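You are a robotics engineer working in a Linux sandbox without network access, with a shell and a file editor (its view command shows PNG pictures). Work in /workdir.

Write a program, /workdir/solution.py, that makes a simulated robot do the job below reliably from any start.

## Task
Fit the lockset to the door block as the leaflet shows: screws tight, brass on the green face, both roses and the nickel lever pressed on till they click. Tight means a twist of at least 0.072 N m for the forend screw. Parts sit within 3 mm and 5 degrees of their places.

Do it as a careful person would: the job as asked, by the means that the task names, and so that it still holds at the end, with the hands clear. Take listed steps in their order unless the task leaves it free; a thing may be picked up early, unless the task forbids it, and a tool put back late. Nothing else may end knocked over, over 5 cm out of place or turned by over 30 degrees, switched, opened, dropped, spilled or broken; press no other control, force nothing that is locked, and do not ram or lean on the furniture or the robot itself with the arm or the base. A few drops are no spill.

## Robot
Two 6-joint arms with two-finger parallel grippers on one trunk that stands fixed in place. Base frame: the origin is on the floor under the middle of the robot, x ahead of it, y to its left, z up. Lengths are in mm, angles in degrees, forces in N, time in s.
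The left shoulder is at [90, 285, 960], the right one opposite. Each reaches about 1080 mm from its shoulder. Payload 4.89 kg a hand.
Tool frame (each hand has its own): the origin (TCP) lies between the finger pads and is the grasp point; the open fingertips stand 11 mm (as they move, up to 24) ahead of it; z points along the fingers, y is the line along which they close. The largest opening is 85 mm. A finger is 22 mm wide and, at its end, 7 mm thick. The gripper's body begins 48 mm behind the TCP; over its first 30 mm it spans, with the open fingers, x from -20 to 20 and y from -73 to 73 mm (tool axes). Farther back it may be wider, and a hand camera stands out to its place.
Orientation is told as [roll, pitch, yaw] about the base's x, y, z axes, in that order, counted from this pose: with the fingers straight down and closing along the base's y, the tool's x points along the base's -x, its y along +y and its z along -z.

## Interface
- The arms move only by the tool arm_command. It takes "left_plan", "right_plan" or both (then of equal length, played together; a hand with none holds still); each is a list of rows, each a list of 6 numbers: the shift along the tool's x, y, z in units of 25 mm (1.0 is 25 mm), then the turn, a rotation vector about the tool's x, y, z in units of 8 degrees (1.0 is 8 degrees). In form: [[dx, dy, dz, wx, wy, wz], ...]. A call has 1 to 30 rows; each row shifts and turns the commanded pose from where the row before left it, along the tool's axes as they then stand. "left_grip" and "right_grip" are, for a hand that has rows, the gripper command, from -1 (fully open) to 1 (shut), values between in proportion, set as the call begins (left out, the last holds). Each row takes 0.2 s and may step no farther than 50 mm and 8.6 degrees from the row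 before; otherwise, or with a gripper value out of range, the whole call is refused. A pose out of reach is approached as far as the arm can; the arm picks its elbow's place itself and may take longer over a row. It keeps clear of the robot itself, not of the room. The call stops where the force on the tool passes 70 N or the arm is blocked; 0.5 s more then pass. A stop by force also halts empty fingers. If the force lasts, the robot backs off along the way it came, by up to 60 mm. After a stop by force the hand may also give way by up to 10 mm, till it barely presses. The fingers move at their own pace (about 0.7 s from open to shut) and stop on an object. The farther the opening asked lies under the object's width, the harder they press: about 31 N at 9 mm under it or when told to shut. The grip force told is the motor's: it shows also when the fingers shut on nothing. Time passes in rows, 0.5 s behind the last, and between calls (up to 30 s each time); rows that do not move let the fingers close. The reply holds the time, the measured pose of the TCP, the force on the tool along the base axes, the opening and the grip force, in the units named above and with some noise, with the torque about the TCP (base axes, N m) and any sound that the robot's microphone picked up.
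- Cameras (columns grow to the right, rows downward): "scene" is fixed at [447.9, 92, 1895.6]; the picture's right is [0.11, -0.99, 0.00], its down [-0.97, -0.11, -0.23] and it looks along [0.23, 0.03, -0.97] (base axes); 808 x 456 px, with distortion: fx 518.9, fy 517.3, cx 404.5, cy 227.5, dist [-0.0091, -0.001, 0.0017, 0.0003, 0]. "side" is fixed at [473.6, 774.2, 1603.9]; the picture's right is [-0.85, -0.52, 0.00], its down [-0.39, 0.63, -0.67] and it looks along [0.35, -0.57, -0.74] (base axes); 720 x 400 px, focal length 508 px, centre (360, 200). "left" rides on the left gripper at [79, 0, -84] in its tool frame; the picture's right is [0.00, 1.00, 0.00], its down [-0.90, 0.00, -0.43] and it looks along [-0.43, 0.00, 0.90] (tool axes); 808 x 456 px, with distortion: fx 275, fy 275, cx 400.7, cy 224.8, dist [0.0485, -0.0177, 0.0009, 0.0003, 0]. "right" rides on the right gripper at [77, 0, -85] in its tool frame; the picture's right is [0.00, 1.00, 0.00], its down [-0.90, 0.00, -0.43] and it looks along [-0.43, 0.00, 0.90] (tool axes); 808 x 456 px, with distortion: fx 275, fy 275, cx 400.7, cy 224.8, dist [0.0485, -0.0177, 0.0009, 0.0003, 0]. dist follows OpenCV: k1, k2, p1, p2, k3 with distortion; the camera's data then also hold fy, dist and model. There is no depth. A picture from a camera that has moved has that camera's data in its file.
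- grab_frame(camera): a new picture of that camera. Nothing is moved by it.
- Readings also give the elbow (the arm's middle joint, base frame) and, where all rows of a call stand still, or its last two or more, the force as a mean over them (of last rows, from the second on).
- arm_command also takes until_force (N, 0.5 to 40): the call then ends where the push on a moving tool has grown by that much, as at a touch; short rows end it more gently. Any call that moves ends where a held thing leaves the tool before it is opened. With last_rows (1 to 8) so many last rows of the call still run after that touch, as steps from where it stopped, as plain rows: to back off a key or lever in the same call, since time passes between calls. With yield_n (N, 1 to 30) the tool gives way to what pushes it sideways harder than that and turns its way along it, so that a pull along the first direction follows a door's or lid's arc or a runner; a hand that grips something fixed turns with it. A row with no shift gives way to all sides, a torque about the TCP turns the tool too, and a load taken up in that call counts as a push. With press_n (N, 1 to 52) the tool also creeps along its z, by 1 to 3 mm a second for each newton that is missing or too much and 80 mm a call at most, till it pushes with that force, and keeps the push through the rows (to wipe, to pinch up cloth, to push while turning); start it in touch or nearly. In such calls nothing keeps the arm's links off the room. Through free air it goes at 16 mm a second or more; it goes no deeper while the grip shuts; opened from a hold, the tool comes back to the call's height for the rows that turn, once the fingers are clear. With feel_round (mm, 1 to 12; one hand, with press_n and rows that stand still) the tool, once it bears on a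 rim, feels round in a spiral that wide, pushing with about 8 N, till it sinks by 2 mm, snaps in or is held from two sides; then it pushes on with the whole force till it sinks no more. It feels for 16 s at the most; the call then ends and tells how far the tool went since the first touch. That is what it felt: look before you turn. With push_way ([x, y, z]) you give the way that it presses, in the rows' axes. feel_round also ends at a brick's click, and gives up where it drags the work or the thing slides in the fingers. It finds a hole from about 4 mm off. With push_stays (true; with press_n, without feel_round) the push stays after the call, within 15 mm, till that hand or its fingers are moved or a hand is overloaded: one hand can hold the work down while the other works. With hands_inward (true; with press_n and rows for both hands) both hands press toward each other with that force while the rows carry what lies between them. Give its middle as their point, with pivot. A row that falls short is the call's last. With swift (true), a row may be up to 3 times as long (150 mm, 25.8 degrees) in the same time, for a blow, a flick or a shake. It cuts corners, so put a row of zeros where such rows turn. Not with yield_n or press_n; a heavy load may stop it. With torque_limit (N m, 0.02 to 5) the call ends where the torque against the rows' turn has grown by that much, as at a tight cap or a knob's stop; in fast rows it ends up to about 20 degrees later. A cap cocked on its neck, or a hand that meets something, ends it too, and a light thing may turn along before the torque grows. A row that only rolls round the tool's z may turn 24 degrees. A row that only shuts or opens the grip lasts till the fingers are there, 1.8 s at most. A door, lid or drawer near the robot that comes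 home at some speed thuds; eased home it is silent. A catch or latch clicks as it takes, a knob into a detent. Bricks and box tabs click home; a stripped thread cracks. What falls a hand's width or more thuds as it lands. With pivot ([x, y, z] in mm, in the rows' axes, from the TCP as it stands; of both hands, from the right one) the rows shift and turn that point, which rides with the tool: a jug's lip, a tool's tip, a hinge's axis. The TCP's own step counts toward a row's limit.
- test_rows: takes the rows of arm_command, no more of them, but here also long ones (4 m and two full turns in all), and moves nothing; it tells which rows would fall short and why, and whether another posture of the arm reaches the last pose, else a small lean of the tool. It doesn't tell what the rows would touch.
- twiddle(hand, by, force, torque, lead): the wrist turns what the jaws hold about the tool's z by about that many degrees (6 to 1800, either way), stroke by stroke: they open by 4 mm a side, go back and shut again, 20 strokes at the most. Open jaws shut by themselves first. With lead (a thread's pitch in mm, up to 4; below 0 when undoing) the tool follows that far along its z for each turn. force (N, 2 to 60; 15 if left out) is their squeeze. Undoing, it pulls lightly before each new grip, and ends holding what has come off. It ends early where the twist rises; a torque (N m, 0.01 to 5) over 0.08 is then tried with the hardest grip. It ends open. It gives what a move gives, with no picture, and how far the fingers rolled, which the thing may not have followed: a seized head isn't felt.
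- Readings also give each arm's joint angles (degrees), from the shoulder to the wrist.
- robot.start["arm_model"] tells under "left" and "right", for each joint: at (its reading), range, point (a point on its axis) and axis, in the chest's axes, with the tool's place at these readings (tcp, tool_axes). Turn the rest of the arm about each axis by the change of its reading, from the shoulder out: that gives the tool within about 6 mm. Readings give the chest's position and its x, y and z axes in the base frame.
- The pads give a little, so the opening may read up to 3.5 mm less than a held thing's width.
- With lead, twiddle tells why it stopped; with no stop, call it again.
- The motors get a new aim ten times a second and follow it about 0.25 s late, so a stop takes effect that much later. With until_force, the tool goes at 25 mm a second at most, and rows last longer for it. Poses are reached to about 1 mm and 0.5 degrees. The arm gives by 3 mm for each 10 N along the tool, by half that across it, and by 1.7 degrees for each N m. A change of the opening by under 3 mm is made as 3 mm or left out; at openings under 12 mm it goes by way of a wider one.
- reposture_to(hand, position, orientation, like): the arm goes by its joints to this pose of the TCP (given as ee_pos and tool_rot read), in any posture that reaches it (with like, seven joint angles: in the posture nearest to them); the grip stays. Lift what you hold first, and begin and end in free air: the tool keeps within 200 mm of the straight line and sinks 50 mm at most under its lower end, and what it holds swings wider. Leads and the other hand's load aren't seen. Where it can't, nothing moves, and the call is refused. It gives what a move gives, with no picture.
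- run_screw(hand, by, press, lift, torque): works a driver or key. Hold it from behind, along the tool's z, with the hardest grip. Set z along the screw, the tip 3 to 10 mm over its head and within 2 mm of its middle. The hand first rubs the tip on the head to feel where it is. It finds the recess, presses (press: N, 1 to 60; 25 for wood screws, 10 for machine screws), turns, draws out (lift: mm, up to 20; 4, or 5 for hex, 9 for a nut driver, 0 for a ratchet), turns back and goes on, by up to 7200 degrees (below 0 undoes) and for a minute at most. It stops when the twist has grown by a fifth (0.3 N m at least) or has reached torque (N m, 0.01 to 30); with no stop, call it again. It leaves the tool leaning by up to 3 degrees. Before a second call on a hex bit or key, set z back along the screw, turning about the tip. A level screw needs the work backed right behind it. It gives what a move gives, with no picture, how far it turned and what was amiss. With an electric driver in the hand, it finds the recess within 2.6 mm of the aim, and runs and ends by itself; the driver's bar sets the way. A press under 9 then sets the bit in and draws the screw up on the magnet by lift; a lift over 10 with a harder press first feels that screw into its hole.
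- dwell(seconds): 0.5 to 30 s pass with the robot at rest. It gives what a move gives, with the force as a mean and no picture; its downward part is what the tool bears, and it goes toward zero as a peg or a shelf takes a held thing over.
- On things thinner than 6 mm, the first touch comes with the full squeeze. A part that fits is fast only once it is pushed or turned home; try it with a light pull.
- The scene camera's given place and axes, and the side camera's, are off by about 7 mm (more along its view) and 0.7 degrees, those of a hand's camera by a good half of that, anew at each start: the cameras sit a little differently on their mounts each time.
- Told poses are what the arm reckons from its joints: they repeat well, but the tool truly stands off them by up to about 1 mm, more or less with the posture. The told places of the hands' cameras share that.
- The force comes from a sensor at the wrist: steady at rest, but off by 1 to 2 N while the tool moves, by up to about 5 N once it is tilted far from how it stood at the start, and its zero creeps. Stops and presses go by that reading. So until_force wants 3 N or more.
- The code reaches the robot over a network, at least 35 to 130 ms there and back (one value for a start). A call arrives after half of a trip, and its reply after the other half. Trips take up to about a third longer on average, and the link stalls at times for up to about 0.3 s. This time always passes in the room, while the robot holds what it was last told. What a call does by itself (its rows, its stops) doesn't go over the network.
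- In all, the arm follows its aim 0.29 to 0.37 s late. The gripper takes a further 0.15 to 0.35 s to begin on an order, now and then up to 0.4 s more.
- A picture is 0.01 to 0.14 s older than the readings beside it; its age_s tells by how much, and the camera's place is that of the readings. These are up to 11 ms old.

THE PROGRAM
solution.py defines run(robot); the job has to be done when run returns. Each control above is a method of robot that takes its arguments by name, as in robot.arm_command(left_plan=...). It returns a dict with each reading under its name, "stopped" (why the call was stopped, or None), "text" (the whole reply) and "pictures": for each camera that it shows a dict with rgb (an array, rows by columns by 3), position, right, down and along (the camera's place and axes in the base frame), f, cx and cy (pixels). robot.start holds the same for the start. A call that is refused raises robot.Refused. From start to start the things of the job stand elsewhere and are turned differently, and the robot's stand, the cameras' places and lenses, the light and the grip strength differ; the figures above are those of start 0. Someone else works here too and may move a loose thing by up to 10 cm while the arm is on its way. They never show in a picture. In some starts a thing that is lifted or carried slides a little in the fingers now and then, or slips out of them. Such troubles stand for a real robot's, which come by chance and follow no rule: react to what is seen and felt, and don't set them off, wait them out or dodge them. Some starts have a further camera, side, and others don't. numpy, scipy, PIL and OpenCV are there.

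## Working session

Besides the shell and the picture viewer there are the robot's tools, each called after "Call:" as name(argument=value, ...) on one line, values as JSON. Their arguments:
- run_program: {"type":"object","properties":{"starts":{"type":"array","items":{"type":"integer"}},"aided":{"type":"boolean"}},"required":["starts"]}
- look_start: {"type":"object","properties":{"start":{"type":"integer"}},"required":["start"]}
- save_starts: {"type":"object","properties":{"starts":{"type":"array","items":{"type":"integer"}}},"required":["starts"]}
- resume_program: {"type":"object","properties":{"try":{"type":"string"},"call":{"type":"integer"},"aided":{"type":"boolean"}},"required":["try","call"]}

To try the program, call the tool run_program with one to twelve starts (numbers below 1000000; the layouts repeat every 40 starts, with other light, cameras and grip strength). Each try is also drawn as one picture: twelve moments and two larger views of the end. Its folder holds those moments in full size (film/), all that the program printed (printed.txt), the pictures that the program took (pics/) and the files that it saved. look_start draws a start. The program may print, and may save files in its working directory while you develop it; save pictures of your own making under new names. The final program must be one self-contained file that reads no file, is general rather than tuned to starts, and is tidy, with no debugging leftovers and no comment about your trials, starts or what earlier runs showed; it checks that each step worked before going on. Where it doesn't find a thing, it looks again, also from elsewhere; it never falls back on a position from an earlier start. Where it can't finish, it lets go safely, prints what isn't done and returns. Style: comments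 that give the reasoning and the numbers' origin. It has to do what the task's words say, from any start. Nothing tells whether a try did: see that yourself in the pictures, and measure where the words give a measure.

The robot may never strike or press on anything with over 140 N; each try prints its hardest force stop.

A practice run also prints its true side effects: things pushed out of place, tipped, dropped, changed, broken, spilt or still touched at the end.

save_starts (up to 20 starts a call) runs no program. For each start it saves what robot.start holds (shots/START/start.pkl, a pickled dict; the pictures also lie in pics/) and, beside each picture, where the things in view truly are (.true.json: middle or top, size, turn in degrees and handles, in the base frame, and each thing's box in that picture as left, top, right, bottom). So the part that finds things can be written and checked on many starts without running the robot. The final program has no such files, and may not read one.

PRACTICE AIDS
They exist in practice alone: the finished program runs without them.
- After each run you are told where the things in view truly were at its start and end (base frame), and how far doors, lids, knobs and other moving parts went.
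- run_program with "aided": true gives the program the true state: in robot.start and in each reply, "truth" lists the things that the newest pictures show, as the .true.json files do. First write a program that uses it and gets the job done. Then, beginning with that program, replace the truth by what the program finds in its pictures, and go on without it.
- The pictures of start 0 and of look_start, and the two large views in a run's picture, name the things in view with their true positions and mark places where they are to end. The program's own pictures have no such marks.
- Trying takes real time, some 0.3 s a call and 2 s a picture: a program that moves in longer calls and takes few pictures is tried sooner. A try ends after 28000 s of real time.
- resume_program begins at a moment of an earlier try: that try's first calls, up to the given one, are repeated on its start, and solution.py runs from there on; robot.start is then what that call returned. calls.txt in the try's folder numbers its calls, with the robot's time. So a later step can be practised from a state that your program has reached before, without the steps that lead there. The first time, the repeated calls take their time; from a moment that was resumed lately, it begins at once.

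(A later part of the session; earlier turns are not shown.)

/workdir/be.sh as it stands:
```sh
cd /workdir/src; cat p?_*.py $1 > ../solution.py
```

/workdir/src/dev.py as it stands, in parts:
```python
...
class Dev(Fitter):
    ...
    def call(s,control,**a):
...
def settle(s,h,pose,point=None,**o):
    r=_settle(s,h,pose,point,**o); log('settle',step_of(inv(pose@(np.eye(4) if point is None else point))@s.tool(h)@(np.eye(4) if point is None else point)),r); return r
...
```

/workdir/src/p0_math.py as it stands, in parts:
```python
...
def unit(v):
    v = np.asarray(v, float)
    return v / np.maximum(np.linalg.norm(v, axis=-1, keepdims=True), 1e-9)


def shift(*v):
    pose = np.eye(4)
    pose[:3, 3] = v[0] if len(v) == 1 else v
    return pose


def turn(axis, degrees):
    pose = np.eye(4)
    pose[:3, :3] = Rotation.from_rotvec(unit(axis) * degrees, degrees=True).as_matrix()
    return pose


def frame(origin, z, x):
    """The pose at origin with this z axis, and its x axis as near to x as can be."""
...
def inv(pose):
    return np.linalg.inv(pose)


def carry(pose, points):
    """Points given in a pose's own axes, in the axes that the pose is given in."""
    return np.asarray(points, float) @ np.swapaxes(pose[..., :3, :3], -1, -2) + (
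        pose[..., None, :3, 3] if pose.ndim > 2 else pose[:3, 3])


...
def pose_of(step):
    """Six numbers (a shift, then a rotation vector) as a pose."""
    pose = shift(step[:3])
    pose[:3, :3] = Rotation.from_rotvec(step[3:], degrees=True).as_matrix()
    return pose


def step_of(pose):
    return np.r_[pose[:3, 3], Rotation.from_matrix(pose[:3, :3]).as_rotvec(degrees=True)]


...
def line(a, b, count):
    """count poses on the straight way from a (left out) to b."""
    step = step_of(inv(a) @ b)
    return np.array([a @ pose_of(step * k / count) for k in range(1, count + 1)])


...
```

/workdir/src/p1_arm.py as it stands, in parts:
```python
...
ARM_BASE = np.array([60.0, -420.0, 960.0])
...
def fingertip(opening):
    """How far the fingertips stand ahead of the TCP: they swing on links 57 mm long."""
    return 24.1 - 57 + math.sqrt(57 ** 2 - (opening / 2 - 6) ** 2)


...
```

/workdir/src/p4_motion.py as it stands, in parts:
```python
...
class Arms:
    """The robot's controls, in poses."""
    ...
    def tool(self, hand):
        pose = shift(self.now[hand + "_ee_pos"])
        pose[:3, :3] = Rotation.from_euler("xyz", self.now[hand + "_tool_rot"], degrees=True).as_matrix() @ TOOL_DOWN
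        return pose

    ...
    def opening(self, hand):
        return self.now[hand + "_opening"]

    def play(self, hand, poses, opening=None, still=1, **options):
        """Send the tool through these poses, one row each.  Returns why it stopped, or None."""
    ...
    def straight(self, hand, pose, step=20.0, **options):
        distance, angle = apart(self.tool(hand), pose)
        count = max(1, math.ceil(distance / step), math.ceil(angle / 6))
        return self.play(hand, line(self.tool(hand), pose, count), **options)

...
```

```bash
cd /workdir; W=230 ./lg 044_start4 135 215 | head -60; grep -n "wring" runs/044_start3/log.txt runs/044_start12/log.txt | cut -c1-150
```

```text
 142 448 * l [838.3 80.4 928.4] F [-0.1, 0.3, 0.6] T 0.01 op 0.0 TOUCH
 142 448 feel_head left [838.4 80.4 928.1] = 0.3
 143 450 * l [837.9 80.3 927.9] F [-7.1, 3.2, 48.6] T 0.02 op 0.0 
 144 454 * l [838.1 80. 927.9] F [-8.1, 2.7, 50.5] T 0.01 op 0.0 
 149 463 * l [838.1 80.7 928.4] F [-0.2, -0.1, 0.4] T 0.01 op 0.0 TOUCH
 149 463 feel_head left [838.4 80.4 928.1] = 0.3
 149 463 wring left [838.4 80.4 928.1] 50 0.2 = False
 150 464 * l [838. 80.7 927.9] F [-7.0, 3.5, 48.3] T 0.01 op 0.0 
 151 468 * l [838.6 79.8 927.9] F [-7.1, 3.1, 50.7] T 0.01 op 0.0 
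 155 475 * l [839. 80.9 928.3] F [0.2, -0.3, 0.9] T 0.01 op 0.0 TOUCH
 155 475 feel_head left [838.4 80.4 928.1] = 0.3
 155 475 wring left [838.4 80.4 928.1] 8 0.1 = False
 159 507 * l [838.1 79.9 924.8] F [-0.1, 0.1, 0.0] T 0.01 op 14.5 fingers rolled: 317.0 | strokes: 4 | stopped: the twist at the wrist rose to the torque asked for
 163 516 * l [838.7 80. 927.6] F [0.1, 0.1, 0.8] T 0.0 op 0.0 TOUCH
 163 516 feel_head left [838.4 80.4 928.1] = -0.4
 164 518 * l [838.5 79.9 927.1] F [-7.8, 3.2, 48.7] T 0.01 op 0.0 
 165 523 * l [839. 78.1 927.2] F [-6.1, -2.3, 49.9] T 0.04 op 0.0 
 169 530 * l [838.5 80.3 927.4] F [-0.2, 0.0, 0.8] T 0.01 op 0.0 TOUCH
 169 530 feel_head left [838.4 80.4 928.1] = -0.6
 169 530 wring left [838.4 80.4 928.1] 50 0.2 = False
 170 532 * l [838.4 80.3 926.9] F [-7.2, 3.0, 49.0] T 0.01 op 0.0 
 171 537 * l [838.8 79.4 927. ] F [-4.8, -0.2, 50.1] T 0.0 op 0.0 
 178 547 * l [838.1 80. 927.7] F [0.1, -0.1, 0.8] T 0.0 op 0.0 TOUCH
 178 547 feel_head left [838.4 80.4 928.1] = -0.4
 178 547 wring left [838.4 80.4 928.1] 8 0.1 = False
 181 568 * l [838.3 80.1 924.5] F [0.0, 0.1, 0.3] T 0.0 op 12.9 fingers rolled: 1.0 | strokes: 2 | stopped: the twist at the wrist rose to the torque asked for
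 186 576 * l [838.6 80.1 927.7] F [0.1, 0.1, 0.6] T 0.0 op 0.0 TOUCH
 186 576 feel_head left [838.4 80.4 928.1] = -0.3
 187 578 * l [838.4 80.1 927.2] F [-7.4, 3.0, 48.7] T -0.01 op 0.0 
 188 584 * l [839.3 77.9 927. ] F [-6.0, -2.2, 50.1] T 0.04 op 0.0 
 192 592 * l [838.2 80.7 927.4] F [0.0, -0.2, 0.6] T 0.01 op 0.0 TOUCH
 192 592 feel_head left [838.4 80.4 928.1] = -0.7
 192 592 wring left [838.4 80.4 928.1] 50 0.2 = False
 193 593 * l [838. 80.6 926.9] F [-7.7, 3.0, 48.1] T 0.01 op 0.0 
 194 600 * l [838.4 79.8 927.2] F [-6.1, -0.1, 50.0] T 0.01 op 0.0 
 198 606 * l [838.9 80.3 927.6] F [-0.1, 0.0, 1.0] T 0.01 op 0.0 TOUCH
 198 606 feel_head left [838.4 80.4 928.1] = -0.4
 198 606 wring left [838.4 80.4 928.1] 8 0.1 = False
 201 626 * l [837.8 80.2 924.7] F [0.2, -0.2, -0.3] T -0.01 op 12.9 fingers rolled: 1.0 | strokes: 2 | stopped: the twist at the wrist rose to the torque asked for
 205 633 * l [839. 80.2 927.6] F [0.2, 0.6, 0.7] T 0.0 op 0.0 TOUCH
 205 633 feel_head left [838.4 80.4 928.1] = -0.4
 206 635 * l [838.9 80.2 927.1] F [-7.0, 3.1, 48.0] T 0.0 op 0.0 
 207 640 * l [839.8 78.4 927.3] F [-3.5, -3.5, 49.7] T 0.07 op 0.0 
 211 647 * l [838.6 80.2 927.6] F [0.0, 0.2, 0.8] T 0.02 op 0.0 TOUCH
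 211 647 feel_head left [838.4 80.4 928.1] = -0.4
 211 647 wring left [838.4 80.4 928.1] 50 0.2 = False
 212 649 * l [838.4 80.1 927.1] F [-7.8, 3.3, 48.7] T 0.02 op 0.0 
 213 654 * l [838.8 79.6 927.3] F [-4.9, 1.7, 49.4] T 0.02 op 0.0 
runs/044_start3/log.txt:104: 122    442   wring left [788.3  30.1 928.1] 50 0.2 = True
runs/044_start3/log.txt:110: 129    453   wring left [788.3  30.1 928.1] 8 0.1 = True
runs/044_start3/log.txt:156: 184    736   wring left [652.3  30.1 928.1] 50 0.2 = False
runs/044_start3/log.txt:162: 190    746   wring left [652.3  30.1 928.1] 8 0.1 = True
runs/044_start12/log.txt:112: 139    503   wring left [787.7  30.3 928.7] 50 0.2 = False
runs/044_start12/log.txt:118: 145    513   wring left [787.7  30.3 928.7] 8 0.1 = True
runs/044_start12/log.txt:163: 201    791   wring left [652.1  30.8 928.1] 50 0.2 = False
runs/044_start12/log.txt:169: 207    801   wring left [652.1  30.8 928.1] 8 0.1 = True
```

```bash
cd /workdir; cat src/e_t.py src/e_x.py; for r in runs/03[89]* runs/04[012]*; do echo == $r; head -c 2500 $r/printed.txt; done
```

```text
np.set_printoptions(precision=1,suppress=True,linewidth=200)
def run(robot):
    a=Arms(robot); h='right'
    def yaw():
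        r=a.call('grab_frame',camera=h)
        return [t['yaw'] for t in r['truth'] if 'forend screw' in t['name'] and t['centre'][2]>800]
    a.call('twiddle',hand=h,by=345,force=15,torque=0.05,lead=0.7); print('pre',yaw())
    up=shift(0,0,945-a.tool(h)[2,3])@a.tool(h)
    for d,t in ((10,0.1),(10,0.1),(10,0.1),(45,0.18),(10,0.1),(10,0.1),(45,0.18),(10,0.1)):
        a.straight(h,up); a.play(h,[],0,still=4); 
        a.straight(h,a.tool(h)@shift(0,0,20),2,until_force=4)
        a.play(h,[],still=6,press_n=50,push_stays=True); T=a.tool(h)
        st=a.play(h,line(T,T@turn(Z,d),15),still=0,press_n=50,torque_limit=t)
        print(d,t,'rolled',apart(T,a.tool(h))[1].round(1),str(st)[:60],a.now.get('heard'),a.now[h+'_contact_force'],end=' ')
        a.straight(h,shift(0,0,20)@a.tool(h)); a.straight(h,shift(0,0,10)@a.tool(h),opening=30); print('    ',yaw())
np.set_printoptions(precision=1,suppress=True,linewidth=200)
import pickle,time
class Ex(Cell):
    def rep(s,h,tag,T=None):
        keys=('time','left_','right_','chest','left j','right j','pictures','truth')
        ex=' | '.join(l for l in s.now['text'].split('\n') if not l.startswith(keys))
        ex=ex.replace('the force on the tool changed by as much as was asked; the commanded pose now lies on the row\'s line, as far along as the tool got','TOUCH')
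        print(tag,h[0],s.tool(h)[:3,3],'' if T is None else ('err',step_of(s.tool(h)@inv(T))[3:],s.tool(h)[:3,3]-T[:3,3]),'F',s.force(h),'op',s.opening(h),'t',s.now['time'],ex)
    def shot(s,cam,name):
        r=s.call('grab_frame',camera=cam); pickle.dump(r,open(name+'.pkl','wb'))
    def truth(s,*names):
        for t in s.now.get('truth',[]):
            if any(n in t['name'] for n in names): print('   TRUE',t['name'],t['centre'],t['yaw'],t['tilt'])
    def fine(s,h,T):
        s.straight(h,T,still=2)
        for i in range(2):
            if apart(s.tool(h),T)[0]<0.25: break
            s.straight(h,T,still=2)
        s.rep(h,'fine',T)
def balls_of(solids,T): return np.concatenate([x.at(T).balls() for x in solids])
D0=shift(770.7,130.6,900)
def lever_pose(c,yaw,brass):
    hx=turn(Z,yaw)[:3,0]; oz=turn(Z,yaw+(90 if brass else -90))[:3,0]
    return frame([c[0],c[1],729.4],oz,hx)@shift(-45.5,0,15.5 if brass else -27.75)

def setup0(b,done=()):
    b.door=D0; b.fixtures=[x.at(D0) for x in LOCK]+[box((-75,75),(-30,30),(0,44)).at(shift(842,338,720)@turn(Z,11)),box((652,708),(-125,25),(720,738)),box((870,970),(-300,-90),(720,950)),box((1000,1200),(50,600),(720,1000))]
    P={'thumbturn cylinder':shift(620,72,766)@turn(Z,247),'brass rose':shift(661,219,720),'nickel rose':shift(882,12,720),'brass lever':lever_pose((664,379),12,1),'nickel lever':lever_pose((690,-228),-52,0)}
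    for p in b.parts:
        p.pose=P[p.name]
        if p.name in done: p.pose=D0@p.home; p.fitted=True
    return {p.name:p for p in b.parts}
def show(ch):
    print('worth',ch[0])
    for h,g,P in ch[1] or []: print('  ',h,[np.array(x,float).tolist() for x in g.tag],P[:3,3],joints_for(h,P@g.pose))
def believe(b,p):
    c={'brass lever':(45.5,0,-15.5),'nickel lever':(45.5,0,27.75),'thumbturn cylinder':(0,0,-9)}.get(p.name,(0,0,5)); W=b.where(p)
    print('   believed',carry(W,c),'x',W[:3,0].round(2).tolist(),'z',W[:3,2].round(2).tolist()); b.truth(p.name)
def take(b,p,h,g,P):
    T=P@g.pose; b.move(h,T@shift(0,0,-BACK),g.opening); b.straight(h,T@shift(0,0,-6)); b.fine(h,T); b.grip(h,0); b.rep(h,'grip')
    return inv(b.tool(h))@P
def fetch(b,p):
    ch=b.chain(p); show(ch); h,g,P=ch[1][0]
    if not p.hand:
        p.pose=take(b,p,h,g,P); p.hand,p.grasp=h,g; p.pose[1,3]=inv(g.pose)[1,3]
        b.straight(h,shift(0,0,40)@b.tool(h),still=3); b.rep(h,'lift'); b.shot(h,p.name.replace(' ','_')+'_up'); believe(b,p)
    for k,(h2,g2,Q) in enumerate(ch[1][1:]):
        b.move(h,Q@inv(p.pose)); b.rep(h,'offer'); b.shot(h,p.name.replace(' ','_')+'_offer%d'%k); believe(b,p)
        W=b.where(p); b.move(h2,W@g2.pose@shift(0,0,-BACK),g2.opening); b.shot(h2,p.name.replace(' ','_')+'_see%d'%k)
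        new=take(b,p,h2,g2,W); b.rep(h,'giver'); b.grip(h,g.opening); b.straight(h,b.tool(h)@shift(0,0,-BACK)); b.rep(h,'off')
        p.hand,p.grasp,p.pose=h2,g2,new; h,g=h2,g2; b.shot(h,p.name.replace(' ','_')+'_got%d'%k); b.rep(h,'got'); believe(b,p)
def insert(b,p,force=6):
    h=p.hand; e=b.fit_ease(h,p,inv(p.pose),p.grasp.opening); G=b.door@p.home@p.twins[e.argmax()]; out=inv(p.pose)
    b.move(h,G@shift(0,0,p.stroke+20)@out); b.fine(h,G@shift(0,0,p.stroke)@out); b.shot(h,p.name.replace(' ','_')+'_at'); believe(b,p)
    b.straight(h,G@shift(0,0,-4)@out,step=4,until_force=force); b.rep(h,'touch'); print('   rel',step_of(inv(G)@b.where(p))); b.shot(h,p.name.replace(' ','_')+'_touch'); believe(b,p)
    return G
def release(b,p,G):
    h=p.hand; b.grip(h,p.grasp.opening); b.straight(h,b.tool(h)@shift(0,0,-BACK)); p.hand=None; p.pose=G; p.fitted=True; b.rep(h,'released'); b.shot(h,p.name.replace(' ','_')+'_done'); b.truth(p.name)
== runs/038_start1
base [ 837.9 -120.9  925.3] q6 8.9 F [-0.5, -0.4, -0.2] T [0.06, -0.08, -0.03] op 15.7 g 0.1 
    [([838.0, -120.0, 892.0], 70.0)]
grip [ 837.9 -120.9  925.3] q6 8.9 F [0.0, 0.2, 0.1] T [-0.01, -0.01, -0.03] op 8.8 g 32.5 
roll 1 [ 837.9 -120.9  925.3] q6 9.5 F [0.2, -0.4, -0.2] T [0.07, 0.02, 0.01] op 8.8 g 32.8 
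roll 1 [ 838.  -120.9  925.3] q6 10.5 F [0.2, -0.1, -0.1] T [0.05, 0.01, 0.01] op 8.8 g 32.8 
roll 2 [ 838.  -120.9  925.3] q6 12.5 F [-0.1, 0.3, 0.3] T [-0.03, -0.04, 0.0] op 8.8 g 32.9 
roll 4 [ 837.9 -120.9  925.2] q6 16.5 F [-0.2, 0.0, -0.2] T [0.03, -0.05, 0.0] op 8.8 g 33.2 
roll 8 [ 837.9 -120.9  925.2] q6 24.7 F [0.6, 0.1, -0.1] T [0.02, 0.02, 0.0] op 8.8 g 33.4 
    [([838.0, -120.0, 892.0], 69.0)]
roll 20 [ 837.9 -120.9  925.1] q6 44.6 F [-0.1, 0.0, -0.3] T [0.01, -0.05, -0.02] op 8.8 g 32.7 
    [([838.0, -120.0, 892.0], 68.0)]
roll 20 [ 837.9 -120.7  925. ] q6 64.4 F [-0.5, 0.2, 0.3] T [0.04, -0.08, -0.01] op 8.8 g 32.4 
roll 0 [ 837.9 -120.7  925. ] q6 64.4 F [-0.6, 0.0, 0.2] T [-0.03, -0.12, -0.01] op 8.8 g 32.8 
roll -5 [ 838.  -120.8  925.1] q6 59.7 F [0.0, -0.6, -0.1] T [0.06, -0.08, -0.04] op 8.8 g 32.4 
roll -0.0 [ 838.  -120.8  925. ] q6 59.7 F [0.4, -0.9, -0.2] T [-0.02, 0.01, -0.05] op 8.8 g 32.9 
roll 20 [ 837.9 -120.8  925. ] q6 61.7 F [-0.3, 0.1, 0.3] T [0.0, -0.06, -0.06] op 8.8 g 32.8 stopped in row 3 (right hand): the torque grew by the amount asked; the commanded pose is now the measured one
roll 0 [ 837.9 -120.7  925. ] q6 61.6 F [-0.2, 0.0, 0.2] T [0.01, -0.05, -0.03] op 8.8 g 32.7 
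open [ 837.9 -120.8  925.1] q6 61.6 F [-0.3, -0.2, 0.1] T [0.04, -0.07, -0.03] op 17.5 g 0.0 
    [([838.0, -120.0, 892.0], 68.0)]
roll -70 [ 837.9 -120.7  925.1] q6 -8.3 F [0.1, -0.2, 0.2] T [0.03, -0.02, -0.02] op 17.5 g 0.0 
down [ 837.9 -120.7  924.9] q6 -8.3 F [-0.8, -0.7, 3.6] T [0.06, -0.06, -0.02] op 17.5 g 0.0 
grip [ 838.  -120.9  924.9] q6 -8.3 F [-0.2, -0.3, 3.5] T [-0.01, -0.03, -0.02] op 8.8 g 3.5 
roll 1 [ 838.1 -120.9  924.9] q6 -7.6 F [-1.0, -0.7, 3.9] T [0.06, -0.11, 0.0] op 8.8 g 4.2 
roll 2 [ 838.2 -120.8  924.9] q6 -5.6 F [-0.8, -0.5, 3.8] T [0.07, -0.08, -0.02] op 8.8 g 4.3 
roll 4 [ 838.4 -120.7  925. ] q6 -1.6 F [-0.9, -0.2, 3.6] T [-0.02, -0.16, -0.03] op 8.8 g 4.0 
roll 8 [ 838.  -120.8  924.8] q6 6.3 F [1.4, -0.5, 4.0] T [0.01, -0.07, -0.02] op 8.8 g 4.5 
roll 20 [ 838.2 -120.9  925. ] q6 26.4 F [-1.0, -0.4, 4.3] T [0.02, -0.06, -0.02] op 8.8 g 4.2 
    [([838.0, -120.0, 892.0], 68.0)]
roll 20 [ 837.9 -120.9  9== runs/039_start1
start z 926.2 q 11.6 T -0.02 g 0.0  [90.0]
pre z 926.0 q 81.5 T -0.02 g 0.1 R 250.0 | strokes: 3 [-160.0]
0.02 z 925.9 q 75.1 T -0.03 g 0.1 R 77.0 | strokes: 3 | stopped:  rose to the torque asked for [87.0]
0.03 z 925.8 q 75.4 T -0.02 g 0.1 R 0.0 | strokes: 2 | stopped:  rose to the torque asked for [87.0]
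0.04 z 925.8 q 78.5 T -0.03 g 0.3 R 1.0 | strokes: 2 | stopped:  rose to the torque asked for [85.0]
0.05 z 925.8 q 81.7 T -0.02 g 0.2 R 1.0 | strokes: 2 | stopped:  rose to the torque asked for [83.0]
0.06 z 925.7 q 86.2 T -0.02 g 0.1 R 0.0 | strokes: 2 | stopped:  rose to the torque asked for [78.0]
0.07 z 925.6 q 90.8 T -0.03 g 0.1 R 1.0 | strokes: 2 | stopped:  rose to the torque asked for [73.0]
0.08 z 925.2 q 94.7 T -0.03 g 0.1 R 1.0 | strokes: 2 | stopped:  rose to the torque asked for [72.0]
0.09 z 925.3 q 97.5 T -0.04 g 0.0 R 47.0 | strokes: 2 | stopped:  rose to the torque asked for [70.0]
0.1 z 925.2 q 68.6 T -0.04 g 0.0 R 52.0 | strokes: 4 | stopped:  rose to the torque asked for [68.0]
0.11 z 925.3 q 128.7 T -0.04 g 0.0 R 120.0 | strokes: 2 [67.0]
0.12 z 925.3 q 128.7 T -0.04 g 0.1 R 120.0 | strokes: 2 [66.0]
0.14 z 925.2 q 128.2 T -0.03 g 0.0 R 120.0 | strokes: 2 [65.0]
air 0.02 15 False
air 0.02 3 False
air 0.03 15 False
air 0.03 3 False
== runs/040_start1
pre z 925.8 q 121.9 T -0.01 Fz 0.1 g 0.0 None [159.0]
0.02 z 925.2 q 31.9 T -0.03 Fz 0.0 g 32.9 None [130.0]
0.02 z 925.2 q 47.1 T -0.04 Fz 0.5 g 32.9 stopped in row [116.0]
0.02 z 925.2 q 74.1 T -0.05 Fz 0.9 g 33.1 stopped in row [90.0]
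0.03 z 925.3 q 76.2 T -0.05 Fz 0.8 g 32.7 stopped in row [88.0]
0.04 z 925.2 q 81.7 T -0.05 Fz 0.3 g 32.5 stopped in row [83.0]
0.05 z 925.2 q 82.1 T -0.06 Fz -0.1 g 33.0 stopped in row [83.0]
0.06 z 925.2 q 83.6 T -0.06 Fz 0.0 g 32.7 stopped in row [81.0]
0.07 z 925.3 q 88.7 T -0.03 Fz 0.2 g 32.9 stopped in row [77.0]
0.08 z 925.3 q 94.3 T -0.07 Fz -0.2 g 32.8 stopped in row [73.0]
touch z 928.4 q -100.1 T -0.02 Fz 1.2 g 22.5 stopped in row []
press z 927.9 q -100.1 T -0.02 Fz 51.9 g 22.6 None []
top 0.05 z 928.4 q -99.9 T -0.02 Fz 4.0 g 26.6 stopped in row []
top 0.08 z 928.5 q -90.9 T -0.04 Fz 3.3 g 26.5 stopped in row []
top 0.1 z 928.4 q -78.8 T -0.03 Fz 3.6 g 26.2 stopped in row []
top 0.12 z 928.5 q -51.9 T -0.05 Fz 4.9 g 26.6 stopped in row [70.0]
== runs/041_start1
pre z 925.8 q 6.7 T -0.02 F [0.2, 0.1, 0.1] g 0.0 14.7 None [95.0]
top 0 30 z 928.2 q 51.5 T 0.02 F [-1.9, -1.8, 29.3] g 23.2 0.0 None 
     [72.0]
top 0 40 z 927.9 q 51.5 T 0.05 F [-3.5, -2.7, 40.3] g 23.2 0.0 None 
     [60.0]
top 0 52 z 928.1 q 51.8 T 0.08 F [-6.3, -2.5, 52.8] g 22.4 0.0 None 
     [57.0]
top 0 52 z 927.8 q 51.4 T 0.13 F [-5.9, -3.4, 51.8] g 22.6 0.0 None 
     [55.0]
top 6 52 z 927.7 q 51.4 T 0.09 F [-1.7, -1.0, 51.3] g 1.2 2.1 None 
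     [53.0]
top 6 52 z 928.1 q 51.1 T 0.01 F [-2.9, -8.0, 52.2] g 15.6 0.0 None 
     [53.0]
== runs/042_start1
pre [105.0]
10 0.1 rolled 9.9 None None [-8.5, -3.3, 49.1]      [95.0]
10 0.1 rolled 9.8 None None [-8.4, -3.2, 49.5]      [85.0]
10 0.1 rolled 9.8 None None [-8.6, -3.2, 50.7]      [77.0]
45 0.18 rolled 40.6 stopped in row 15 (right hand): the torque grew by the amoun None [-0.9, -1.0, 2.9]      [60.0]
10 0.1 rolled 0.4 stopped in row 3 (right hand): the torque grew by the amount None [-1.9, -0.4, 4.2]      [60.0]
10 0.1 rolled 0.3 stopped in row 3 (right hand): the torque grew by the amount None [-2.5, -0.5, 3.8]      [59.0]
45 0.18 rolled 42.7 stopped in row 15 (right hand): the torque grew by the amoun None [-1.8, -0.6, 2.4]      [57.0]
10 0.1 rolled 0.4 stopped in row 3 (right hand): the torque grew by the amount None [-2.3, 0.0, 3.3]      [57.0]
```

```bash
cd /workdir; cat > src/e_t.py <<'E'
np.set_printoptions(precision=1,suppress=True,linewidth=200)
def run(robot):
    a=Arms(robot); h='left'
    def yaw():
        r=a.call('grab_frame',camera=h)
        return [t['yaw'] for t in r['truth'] if 'forend screw' in t['name'] and t['centre'][2]>800]
    head=np.array([838.2,80.3,903.5]); outward=unit((head-ARM_BASE*(1,-1,1))*(X+Y)); side=np.cross(Z,outward)
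    T0=frame(head,-Z,-X)@shift(0,0,-fingertip(0))
    def up(): 
        a.straight(h,shift(0,0,20)@a.tool(h)); a.straight(h,shift(0,0,20)@T0,opening=30)
    up(); print(yaw())
    a.straight(h,shift(0,0,4)@T0,opening=18); a.settle(h,shift(0,0,-3)@T0,until_force=5)
    r=a.call('twiddle',hand=h,by=900,force=15,torque=0.03,lead=0.7); up(); print('pre',r['fingers rolled'],yaw())
    seat=shift(head)@turn(np.cross(outward,Z),3)@frame(0*Z,-Z,-X)@shift(0,0,-fingertip(0))
    for N,d in ((45,2),(45,4),(45,6),(45,8),(45,10),(45,12),(45,15)):
        a.straight(h,seat@shift(0,0,-15),opening=0,still=3); a.settle(h,seat@shift(0,0,-6))
        F0=np.array(a.now[h+'_contact_force'])
        a.straight(h,seat@shift(0,0,4),2,until_force=4)
        a.play(h,[],still=6,press_n=N,push_stays=True); T=a.tool(h); F1=np.array(a.now[h+'_contact_force'])-F0
        st=a.play(h,line(T,shift(side*d)@T,8),still=3,press_n=N); F2=np.array(a.now[h+'_contact_force'])-F0
        R=np.array([outward,side,Z])
        print(N,d,'F1',R@F1,'F2',R@F2,'moved',R@(a.tool(h)[:3,3]-T[:3,3]),'off',R@(carry(a.tool(h),(0,0,24.1))-head),st,a.now.get('heard'),a.opening(h),end=' ')
        up(); print(yaw())
E
sh be.sh e_t.py; sed -n 138,146p runs/044_start4/calls.txt | cut -c1-120
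```

```text
138 441.8 s arm_command
139 443.0 s arm_command
140 444.7 s arm_command
141 445.9 s arm_command
142 448.2 s arm_command
143 450.1 s arm_command
144 453.7 s arm_command
145 454.9 s arm_command
146 457.8 s arm_command
```

Call:
resume_program(try="044_start4", call=131, aided=true)

```text
start 4: the program ran to its end; ended at 563 s after 66 calls; force stops 0; side effects: none; picture: runs/045_start4/film.png
truly, at the start (base frame, mm): mortise lock middle [866.0, 225.0, 780.0], turned -91.0 degrees; brass lever middle [731.0, 344.0, 729.0], turned 1.0 degrees; thumbturn cylinder middle [769.0, -13.0, 757.0], turned -140.0 degrees; forend screw middle [621.0, 19.0, 723.0], turned -110.0 degrees; forend screw middle [678.0, 180.0, 723.0], turned -161.0 degrees; brass rose middle [889.0, 355.0, 725.0], turned -175.0 degrees; nickel rose middle [601.0, -161.0, 725.0], turned 112.0 degrees; nickel lever middle [771.0, -196.0, 729.0], turned -113.0 degrees
truly, at the end (base frame, mm): mortise lock middle [770.0, 80.0, 869.0], turned -90.0 degrees; brass lever middle [731.0, 344.0, 729.0], turned 1.0 degrees; thumbturn cylinder middle [769.0, -13.0, 757.0], turned -140.0 degrees; forend screw middle [838.0, 80.0, 892.0], turned 98.0 degrees; forend screw middle [678.0, 180.0, 723.0], turned -161.0 degrees; brass rose middle [889.0, 355.0, 725.0], turned -175.0 degrees; nickel rose middle [601.0, -161.0, 725.0], turned 112.0 degrees; nickel lever middle [771.0, -196.0, 729.0], turned -113.0 degrees; electric cross screwdriver middle [982.0, -94.0, 879.0], turned -79.0 degrees; slotted block middle [866.0, 225.0, 742.0], turned -91.0 degrees; way bar (green end pushed in: it drives in; red: o middle [978.0, -95.0, 828.0], slid to 5.0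 (shut -5.0, open 5.0); electric cross screwdriver shaft middle [983.0, -94.0, 775.0], turned to -0.0 degrees (shut 0.0, open 360.0); cross screwdriver middle [999.0, -176.0, 821.0], turned -79.0 degrees; drilled block middle [680.0, -100.0, 729.0], turned -90.0 degrees; tool block middle [991.0, -136.0, 755.0], turned -79.0 degrees; leaflet middle [1105.0, 302.0, 853.0], turned -94.0 degrees
truly, parts that move: way bar (green end pushed in: it drives in; red: o slides from -5 (shut) to 5 (open) mm: 5 at the start, 5 to 5 on the way, 5 at the end; electric cross screwdriver shaft turns from 0 (shut) to 360 (open) degrees: -0 at the start, -0 to -0 on the way, -0 at the end
[117.0]
pre 365.0 [101.0]
45 2 F1 [-11.1  -0.5  42.9] F2 [-11.5  -4.7  44.6] moved [0.4 0.2 0. ] off [ 0.6 -0.4 -0.4] None None 0.0 [101.0]
45 4 F1 [-10.8  -0.2  43.1] F2 [-11.1  -9.4  44.9] moved [ 0.5  0.6 -0.4] off [ 1.2  0.7 -0.6] None None 0.0 [101.0]
45 6 F1 [-10.2   0.   43.2] F2 [-10.6 -13.1  44.8] moved [0.7 0.9 0. ] off [ 1.1  0.5 -0.4] None None 0.0 [100.0]
45 8 F1 [-10.8  -0.6  42.9] F2 [ -9.9 -13.9  44.6] moved [0.8 1.5 0.2] off [ 0.9  1.2 -0.2] None None 0.0 [99.0]
45 10 F1 [-11.2   0.   43.5] F2 [ -6.8 -15.4  44.2] moved [1.4 2.9 0.1] off [ 1.6  1.8 -0.3] None None 0.0 [99.0]
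45 12 F1 [-11.1   0.1  43.1] F2 [ -4.2 -16.   43.6] moved [ 1.8  5.1 -0.1] off [ 1.8  4.4 -0.3] None None 0.0 [98.0]
45 15 F1 [-11.1  -0.3  43.5] F2 [ -4.2 -16.4  45.2] moved [3.3 7.8 0.1] off [ 3.8  6.9 -0.2] None None 0.0 [98.0]
```

```bash
cd /workdir; cat > src/e_t.py <<'E'
np.set_printoptions(precision=1,suppress=True,linewidth=200)
def run(robot):
    a=Arms(robot); h='left'
    def yaw():
        r=a.call('grab_frame',camera=h)
        return [t['yaw'] for t in r['truth'] if 'forend screw' in t['name'] and t['centre'][2]>800][0]
    head=np.array([838.2,80.3,903.5]); outward=unit((head-ARM_BASE*(1,-1,1))*(X+Y)); side=np.cross(Z,outward)
    T0=frame(head,-Z,-X)@shift(0,0,-fingertip(0))
    def up(): 
        a.straight(h,shift(0,0,20)@a.tool(h)); a.straight(h,shift(0,0,20)@T0,opening=30)
    def tw(by,**k):
        a.straight(h,shift(0,0,4)@T0,opening=18); a.settle(h,shift(0,0,-3)@T0,until_force=5)
        r=a.call('twiddle',hand=h,by=by,lead=0.7*np.sign(by),**k); up(); return yaw()
    up(); y=tw(900,force=15,torque=0.02); print('seat',y)
    for dx,dy,rx,ry,op in ((0,0,0,0,0),(0,1,0,0,0),(0,-1,0,0,0),(0,0,1,0,0),(0,0,-1,0,0),(0,0,0,1,0),(0,0,0,-1,0),(0,0,0,.5,0),(0,0,0,-.5,0),(0,0,0,0,2),(0,0,0,0,4),(0,2.5,0,0,0),(0,-2.5,0,0,0)):
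        y0=tw(-int(max(118-y,6)),force=40)
        seat=shift(head)@frame(0*Z,-Z,-X)@pose_of(np.array([dx,dy,0,rx,ry,0.]))@shift(0,0,-fingertip(0))
        a.straight(h,seat@shift(0,0,-15),opening=op,still=3); a.settle(h,seat@shift(0,0,-6))
        F0=np.array(a.now[h+'_contact_force']); M0=np.array(a.now[h+'_ft_torque'])
        a.straight(h,seat@shift(0,0,4),2,until_force=4)
        a.play(h,[],still=6,press_n=50,push_stays=True); T=a.tool(h); F1=np.array(a.now[h+'_contact_force'])-F0; M=np.array(a.now[h+'_ft_torque'])-M0
        M=M-np.cross((0,0,-0.0241),F1); c=1000*np.array([-M[1],M[0]])/F1[2]
        st=a.play(h,line(T,T@turn(Z,80),15),still=0,press_n=50); F2=np.array(a.now[h+'_contact_force'])-F0
        print((dx,dy,rx,ry,op),'F1',F1,'c',c,'tilt',step_of(inv(T0)@T)[3:5],'F2',F2,'moved',(a.tool(h)[:3,3]-T[:3,3]),st,a.opening(h),a.now[h+'_grip_force'],end=' ')
        up(); y=yaw(); print(y0,y)
E
sh be.sh e_t.py
```

```text
(no output)
```

Call:
resume_program(try="044_start4", call=131, aided=true)

```text
start 4: the program ran to its end; ended at 864 s after 198 calls; force stops 0; side effects: none; picture: runs/046_start4/film.png
truly, at the start (base frame, mm): mortise lock middle [866.0, 225.0, 780.0], turned -91.0 degrees; brass lever middle [731.0, 344.0, 729.0], turned 1.0 degrees; thumbturn cylinder middle [769.0, -13.0, 757.0], turned -140.0 degrees; forend screw middle [621.0, 19.0, 723.0], turned -110.0 degrees; forend screw middle [678.0, 180.0, 723.0], turned -161.0 degrees; brass rose middle [889.0, 355.0, 725.0], turned -175.0 degrees; nickel rose middle [601.0, -161.0, 725.0], turned 112.0 degrees; nickel lever middle [771.0, -196.0, 729.0], turned -113.0 degrees
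truly, at the end (base frame, mm): mortise lock middle [770.0, 80.0, 869.0], turned -90.0 degrees; brass lever middle [731.0, 344.0, 729.0], turned 1.0 degrees; thumbturn cylinder middle [769.0, -13.0, 757.0], turned -140.0 degrees; forend screw middle [838.0, 80.0, 893.0], turned 45.0 degrees; forend screw middle [678.0, 180.0, 723.0], turned -161.0 degrees; brass rose middle [889.0, 355.0, 725.0], turned -175.0 degrees; nickel rose middle [601.0, -161.0, 725.0], turned 112.0 degrees; nickel lever middle [771.0, -196.0, 729.0], turned -113.0 degrees; electric cross screwdriver middle [982.0, -94.0, 879.0], turned -79.0 degrees; slotted block middle [866.0, 225.0, 742.0], turned -91.0 degrees; way bar (green end pushed in: it drives in; red: o middle [978.0, -95.0, 828.0], slid to 5.0 (shut -5.0, open 5.0); electric cross screwdriver shaft middle [983.0, -94.0, 775.0], turned to -0.0 degrees (shut 0.0, open 360.0); cross screwdriver middle [999.0, -176.0, 821.0], turned -79.0 degrees; drilled block middle [680.0, -100.0, 729.0], turned -90.0 degrees; tool block middle [991.0, -136.0, 755.0], turned -79.0 degrees; leaflet middle [1105.0, 302.0, 853.0], turned -94.0 degrees
truly, parts that move: way bar (green end pushed in: it drives in; red: o slides from -5 (shut) to 5 (open) mm: 5 at the start, 5 to 5 on the way, 5 at the end; electric cross screwdriver shaft turns from 0 (shut) to 360 (open) degrees: -0 at the start, -0 to -0 on the way, -0 at the end
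seat -6.0
(0, 0, 0, 0, 0) F1 [-8.   3.  48.2] c [1.7 1.2] tilt [ 0.2 -0.6] F2 [-8.4  3.6 50.5] moved [ 0.  -0.3 -0.1] None 0.0 29.2 118.0 44.0
(0, 1, 0, 0, 0) F1 [-8.5  3.5 48.8] c [ 0.7 -0.5] tilt [ 0.  -0.6] F2 [-5.7  1.8 49.8] moved [ 1.6  0.2 -0.4] None 0.0 28.7 117.0 38.0
(0, -1, 0, 0, 0) F1 [-7.9  3.  48.6] c [0.  0.4] tilt [ 0.3 -1. ] F2 [-11.4   5.6  49.8] moved [-1.   0.5 -0.3] None 0.0 28.9 115.0 38.0
(0, 0, 1, 0, 0) F1 [-8.2  3.1 48.2] c [-0.9 -0.1] tilt [ 1.3 -0.9] F2 [-8.9  2.8 49.8] moved [-0.4 -0.2 -0.1] None 0.0 29.5 116.0 40.0
(0, 0, -1, 0, 0) F1 [-8.3  1.4 48.5] c [-1.6  0.5] tilt [-1. -1.] F2 [-9.4  1.7 50.2] moved [0.7 0.3 0.1] None 0.0 28.8 117.0 38.0
(0, 0, 0, 1, 0) F1 [-7.6  2.9 48. ] c [1.9 0.4] tilt [ 0.2 -0. ] F2 [-9.1  1.2 49.5] moved [-1.  -1.  -0.2] None 0.0 28.8 118.0 40.0
(0, 0, 0, -1, 0) F1 [-7.1  3.1 48.1] c [-1.6  0.1] tilt [ 0.1 -1.9] F2 [-12.    2.7  49.4] moved [-0.6 -0.9 -0.4] None 0.0 28.5 117.0 43.0
(0, 0, 0, 0.5, 0) F1 [-7.7  3.2 47.9] c [1.  0.3] tilt [-0.  -0.3] F2 [-9.5  1.5 49.6] moved [ 0.1 -0.1 -0.4] None 0.0 29.1 118.0 43.0
(0, 0, 0, -0.5, 0) F1 [-7.   2.7 47.8] c [-0.7  0.5] tilt [ 0.  -1.7] F2 [-9.4  1.7 50.9] moved [-0.1 -0.9 -0.3] None 0.0 28.9 117.0 40.0
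(0, 0, 0, 0, 2) F1 [-7.   3.  47.9] c [-2.3 -0. ] tilt [ 0.3 -0.7] F2 [-8.5  1.4 51.4] moved [-1.2 -0.7 -0.4] None 0.0 28.7 116.0 42.0
(0, 0, 0, 0, 4) F1 [-7.4  3.1 47.7] c [-0.  -0.7] tilt [ 0.3 -0.7] F2 [-8.9  1.  50.3] moved [-0.5 -1.2  0. ] None 0.0 29.1 117.0 40.0
(0, 2.5, 0, 0, 0) F1 [-8.   2.6 49.2] c [-0.8  0.4] tilt [-0.2 -0.6] F2 [ 3.3 -4.6 50.5] moved [ 2.7 -3.1 -0.2] None 0.0 29.1 117.0 41.0
(0, -2.5, 0, 0, 0) F1 [-8.2  3.1 49.4] c [-0.3  2.3] tilt [-0.  -0.7] F2 [-13.7   7.6  50.4] moved [-1.8  1.5 -0.4] None 0.0 29.2 117.0 45.0
```

```bash
cd /workdir; sed -i 's/y=tw(900,force=15,torque=0.02)/y=tw(900,force=15,torque=0.045)/; s/max(118-y,6)/max(122-y,6)/' src/e_t.py; sh be.sh e_t.py
```

```text
(no output)
```

Call:
resume_program(try="044_start4", call=131, aided=true)

```text
start 4: the program ran to its end; ended at 837 s after 195 calls; force stops 0; side effects: none; picture: runs/047_start4/film.png
truly, at the start (base frame, mm): mortise lock middle [866.0, 225.0, 780.0], turned -91.0 degrees; brass lever middle [731.0, 344.0, 729.0], turned 1.0 degrees; thumbturn cylinder middle [769.0, -13.0, 757.0], turned -140.0 degrees; forend screw middle [621.0, 19.0, 723.0], turned -110.0 degrees; forend screw middle [678.0, 180.0, 723.0], turned -161.0 degrees; brass rose middle [889.0, 355.0, 725.0], turned -175.0 degrees; nickel rose middle [601.0, -161.0, 725.0], turned 112.0 degrees; nickel lever middle [771.0, -196.0, 729.0], turned -113.0 degrees
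truly, at the end (base frame, mm): mortise lock middle [770.0, 80.0, 869.0], turned -90.0 degrees; brass lever middle [731.0, 344.0, 729.0], turned 1.0 degrees; thumbturn cylinder middle [769.0, -13.0, 757.0], turned -140.0 degrees; forend screw middle [838.0, 80.0, 892.0], turned 96.0 degrees; forend screw middle [678.0, 180.0, 723.0], turned -161.0 degrees; brass rose middle [889.0, 355.0, 725.0], turned -175.0 degrees; nickel rose middle [601.0, -161.0, 725.0], turned 112.0 degrees; nickel lever middle [771.0, -196.0, 729.0], turned -113.0 degrees; electric cross screwdriver middle [982.0, -94.0, 879.0], turned -79.0 degrees; slotted block middle [866.0, 225.0, 742.0], turned -91.0 degrees; way bar (green end pushed in: it drives in; red: o middle [978.0, -95.0, 828.0], slid to 5.0 (shut -5.0, open 5.0); electric cross screwdriver shaft middle [983.0, -94.0, 775.0], turned to -0.0 degrees (shut 0.0, open 360.0); cross screwdriver middle [999.0, -176.0, 821.0], turned -79.0 degrees; drilled block middle [680.0, -100.0, 729.0], turned -90.0 degrees; tool block middle [991.0, -136.0, 755.0], turned -79.0 degrees; leaflet middle [1105.0, 302.0, 853.0], turned -94.0 degrees
truly, parts that move: way bar (green end pushed in: it drives in; red: o slides from -5 (shut) to 5 (open) mm: 5 at the start, 5 to 5 on the way, 5 at the end; electric cross screwdriver shaft turns from 0 (shut) to 360 (open) degrees: -0 at the start, -0 to -0 on the way, -0 at the end
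seat 98.0
(0, 0, 0, 0, 0) F1 [-7.6  3.1 48.4] c [-0.8 -0.1] tilt [-0.1 -0.7] F2 [-5.9 -0.1 49.8] moved [ 0.5 -1.  -0.4] None 0.0 29.8 122.0 93.0
(0, 1, 0, 0, 0) F1 [-8.1  3.7 49. ] c [-0.5 -1.6] tilt [ 0.2 -1. ] F2 [-5.8  0.6 49.7] moved [ 1.1 -1.6 -0.2] None 0.0 28.6 121.0 92.0
(0, -1, 0, 0, 0) F1 [-8.   3.  48.5] c [-0.4  1.4] tilt [ 0.4 -0.9] F2 [-9.1  1.3 50.4] moved [ 0.2 -1.6  0. ] None 0.0 28.8 122.0 94.0
(0, 0, 1, 0, 0) F1 [-8.1  3.4 48.3] c [-0.1 -0.5] tilt [ 1.1 -0.8] F2 [-6.2  0.4 49.2] moved [-0.3 -1.6  0.1] None 0.0 28.5 122.0 93.0
(0, 0, -1, 0, 0) F1 [-9.4  1.  49.4] c [0.5 2.1] tilt [-0.7 -0.8] F2 [-6.5 -0.1 49.1] moved [ 1.1 -0.8 -0.2] None 0.0 28.7 122.0 93.0
(0, 0, 0, 1, 0) F1 [-7.3  2.9 48.1] c [-0.7  1.2] tilt [0.2 0.3] F2 [-5.9  0.1 48.6] moved [ 0.3 -1.2 -0.1] None 0.0 28.9 122.0 92.0
(0, 0, 0, -1, 0) F1 [-6.7  2.9 47.9] c [-2.7  0. ] tilt [ 0.  -1.6] F2 [-6.9 -1.7 49.1] moved [ 0.5 -1.7 -0.1] None 0.0 28.6 122.0 93.0
(0, 0, 0, 0.5, 0) F1 [-8.5  3.6 47.9] c [ 0.3 -1.8] tilt [ 0.2 -0.1] F2 [-3.5 -1.2 49.7] moved [ 0.7 -1.5 -0.1] None 0.0 28.7 122.0 92.0
(0, 0, 0, -0.5, 0) F1 [-6.7  3.3 48.3] c [-2.  -0.6] tilt [ 0.5 -1.4] F2 [-6.6 -1.8 49.7] moved [ 0.  -1.5  0. ] None 0.0 28.6 122.0 93.0
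(0, 0, 0, 0, 2) F1 [-9.   1.7 47.4] c [-0.1 -1.1] tilt [-0.1 -1.1] F2 [-7.9 -1.7 49.2] moved [ 0.1 -1.7  0. ] None 0.0 29.0 121.0 93.0
(0, 0, 0, 0, 4) F1 [-4.8  1.8 48.3] c [-0.7  1. ] tilt [-0.1 -1.3] F2 [-6.1  0.  51.4] moved [ 0.  -1.3  0. ] None 0.0 29.0 121.0 92.0
(0, 2.5, 0, 0, 0) F1 [-8.4  4.  48.8] c [-0.6 -2.6] tilt [ 0.  -1.1] F2 [-2.6  0.8 50.8] moved [ 2.4 -1.3  0.2] None 0.0 28.9 121.0 92.0
(0, -2.5, 0, 0, 0) F1 [-8.4  3.  48.8] c [1.3 0.8] tilt [ 0.1 -1. ] F2 [-8.7  1.1 50.2] moved [-0.1 -0.9 -0.2] None 0.0 29.5 122.0 96.0
```

```bash
cd /workdir; head -3 runs/042_start1/calls.txt; W=200 ./lg 044_start3 95 130 | grep -v chain | head -30;  W=200 ./lg 044_start14 95 230 | grep -E "rolled|wring|feel_head" | head -30
```

```text
1 2.1 s arm_command
2 2.2 s grab_frame
3 4.7 s arm_command
 95 239 * l [788.3 30.2 932. ] F [-0.8, -0.7, 0.5] T -0.03 op 0.0 TOUCH
 95 239 feel_head left [788.3 30.1 928.1] = 3.9
 98 303 * l [788.5 29.7 927. ] F [-0.3, -0.1, 0.1] T -0.02 op 14.5 fingers rolled: 900.0 | strokes: 7
 102 309 * l [788.2 29.3 930. ] F [0.0, -0.2, 1.1] T 0.02 op 0.0 TOUCH
 102 309 feel_head left [788.3 30.1 928.1] = 1.9
 105 373 * l [788.1 29.9 924.4] F [-0.1, -0.4, 0.2] T 0.0 op 14.5 fingers rolled: 900.0 | strokes: 7
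 109 380 * l [788.1 30.3 928. ] F [-0.6, -0.5, 1.3] T -0.02 op 0.0 TOUCH
 109 380 feel_head left [788.3 30.1 928.1] = -0.1
 112 418 * l [788.6 29.6 923.8] F [0.1, -0.7, 0.5] T 0.0 op 14.5 fingers rolled: 374.0 | strokes: 5 | stopped: the twist at the wrist rose to the torque asked for
 116 425 feel_head left [788.3 30.1 928.1] = -1.1
 117 427 * l [787.9 30.5 926.6] F [-8.6, 3.6, 49.6] T -0.02 op 0.0 
 118 434 * l [789.8 29. 927.2] F [1.1, 0.2, 2.5] T -0.04 op 0.0 the torque grew by the amount asked; the commanded pose is now the measured one
 122 442 * l [787.9 30.3 927.2] F [-0.4, -0.3, 1.6] T -0.01 op 0.0 TOUCH
 122 442 feel_head left [788.3 30.1 928.1] = -0.9
 122 442 wring left [788.3 30.1 928.1] 50 0.2 = True
 123 444 * l [787.6 30.3 926.7] F [-9.3, 4.4, 48.4] T 0.01 op 0.0 
 124 445 * l [788.9 30.6 927.2] F [-0.9, 0.1, 5.4] T 0.0 op 0.0 the torque grew by the amount asked; the commanded pose is now the measured one
 129 453 * l [788.6 30.1 927.3] F [0.1, -0.4, 1.3] T 0.01 op 0.0 TOUCH
 129 453 feel_head left [788.3 30.1 928.1] = -0.8
 129 453 wring left [788.3 30.1 928.1] 8 0.1 = True
 130 454 > fit_part near screw
 130 454 > take near screw left G(w9 z[-1.0, 0.0, 0.09] f1) [766.9 -64.9 725.1]
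 96 254 feel_head right [838.1 -21.2 928.8] = 4.5
 99 317 * r [838.4 -21.5 928.3] F [0.3, -0.6, -0.1] T 0.0 op 14.4 fingers rolled: 900.0 | strokes: 7
 105 326 feel_head right [838.1 -21.2 928.8] = 2.5
 108 391 * r [838.4 -21.2 926.2] F [0.7, -0.9, 0.7] T 0.02 op 14.4 fingers rolled: 900.0 | strokes: 7
 114 400 feel_head right [838.1 -21.2 928.8] = 0.7
 117 438 * r [838.5 -21.2 925.2] F [1.2, -0.6, -0.1] T 0.0 op 14.7 fingers rolled: 359.0 | strokes: 5 | stopped: the twist at the wrist rose to the torque asked for
 121 446 feel_head right [838.1 -21.2 928.8] = -0.1
 127 460 feel_head right [838.1 -21.2 928.8] = -0.3
 127 460 wring right [838.1 -21.2 928.8] 50 0.2 = False
 133 475 feel_head right [838.1 -21.2 928.8] = -0.1
 133 475 wring right [838.1 -21.2 928.8] 8 0.1 = False
 136 490 * r [838.1 -21.1 925.4] F [0.8, -0.8, 0.5] T 0.01 op 14.4 fingers rolled: 9.0 | strokes: 2 | stopped: the twist at the wrist rose to the torque asked for
 140 496 feel_head right [838.1 -21.2 928.8] = -0.1
 148 513 feel_head right [838.1 -21.2 928.8] = -0.2
 148 513 wring right [838.1 -21.2 928.8] 50 0.2 = False
 154 527 feel_head right [838.1 -21.2 928.8] = -0.3
 154 527 wring right [838.1 -21.2 928.8] 8 0.1 = False
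 158 550 * r [837.4 -21. 925.9] F [1.0, -0.4, 0.5] T 0.02 op 13.5 fingers rolled: 9.0 | strokes: 2 | stopped: the twist at the wrist rose to the torque asked for
 163 557 feel_head right [838.1 -21.2 928.8] = -0.2
 169 572 feel_head right [838.1 -21.2 928.8] = -0.1
 169 572 wring right [838.1 -21.2 928.8] 50 0.2 = False
 175 586 feel_head right [838.1 -21.2 928.8] = -0.1
 175 586 wring right [838.1 -21.2 928.8] 8 0.1 = False
 178 619 * r [838.3 -21.1 925.1] F [0.6, 0.0, -0.1] T 0.01 op 13.5 fingers rolled: 9.0 | strokes: 3 | stopped: the twist at the wrist rose to the torque asked for
 182 626 feel_head right [838.1 -21.2 928.8] = -0.1
 191 645 feel_head right [838.1 -21.2 928.8] = -0.0
 191 645 wring right [838.1 -21.2 928.8] 50 0.2 = False
 197 659 feel_head right [838.1 -21.2 928.8] = -0.4
 197 659 wring right [838.1 -21.2 928.8] 8 0.1 = False
 200 664 * r [838.1 -21.8 929.6] F [-0.5, -2.7, 3.1] T -0.01 op 0.0 fingers rolled: 0.0 | strokes: 0 | stopped: the jaws are shut, and hold nothing
```

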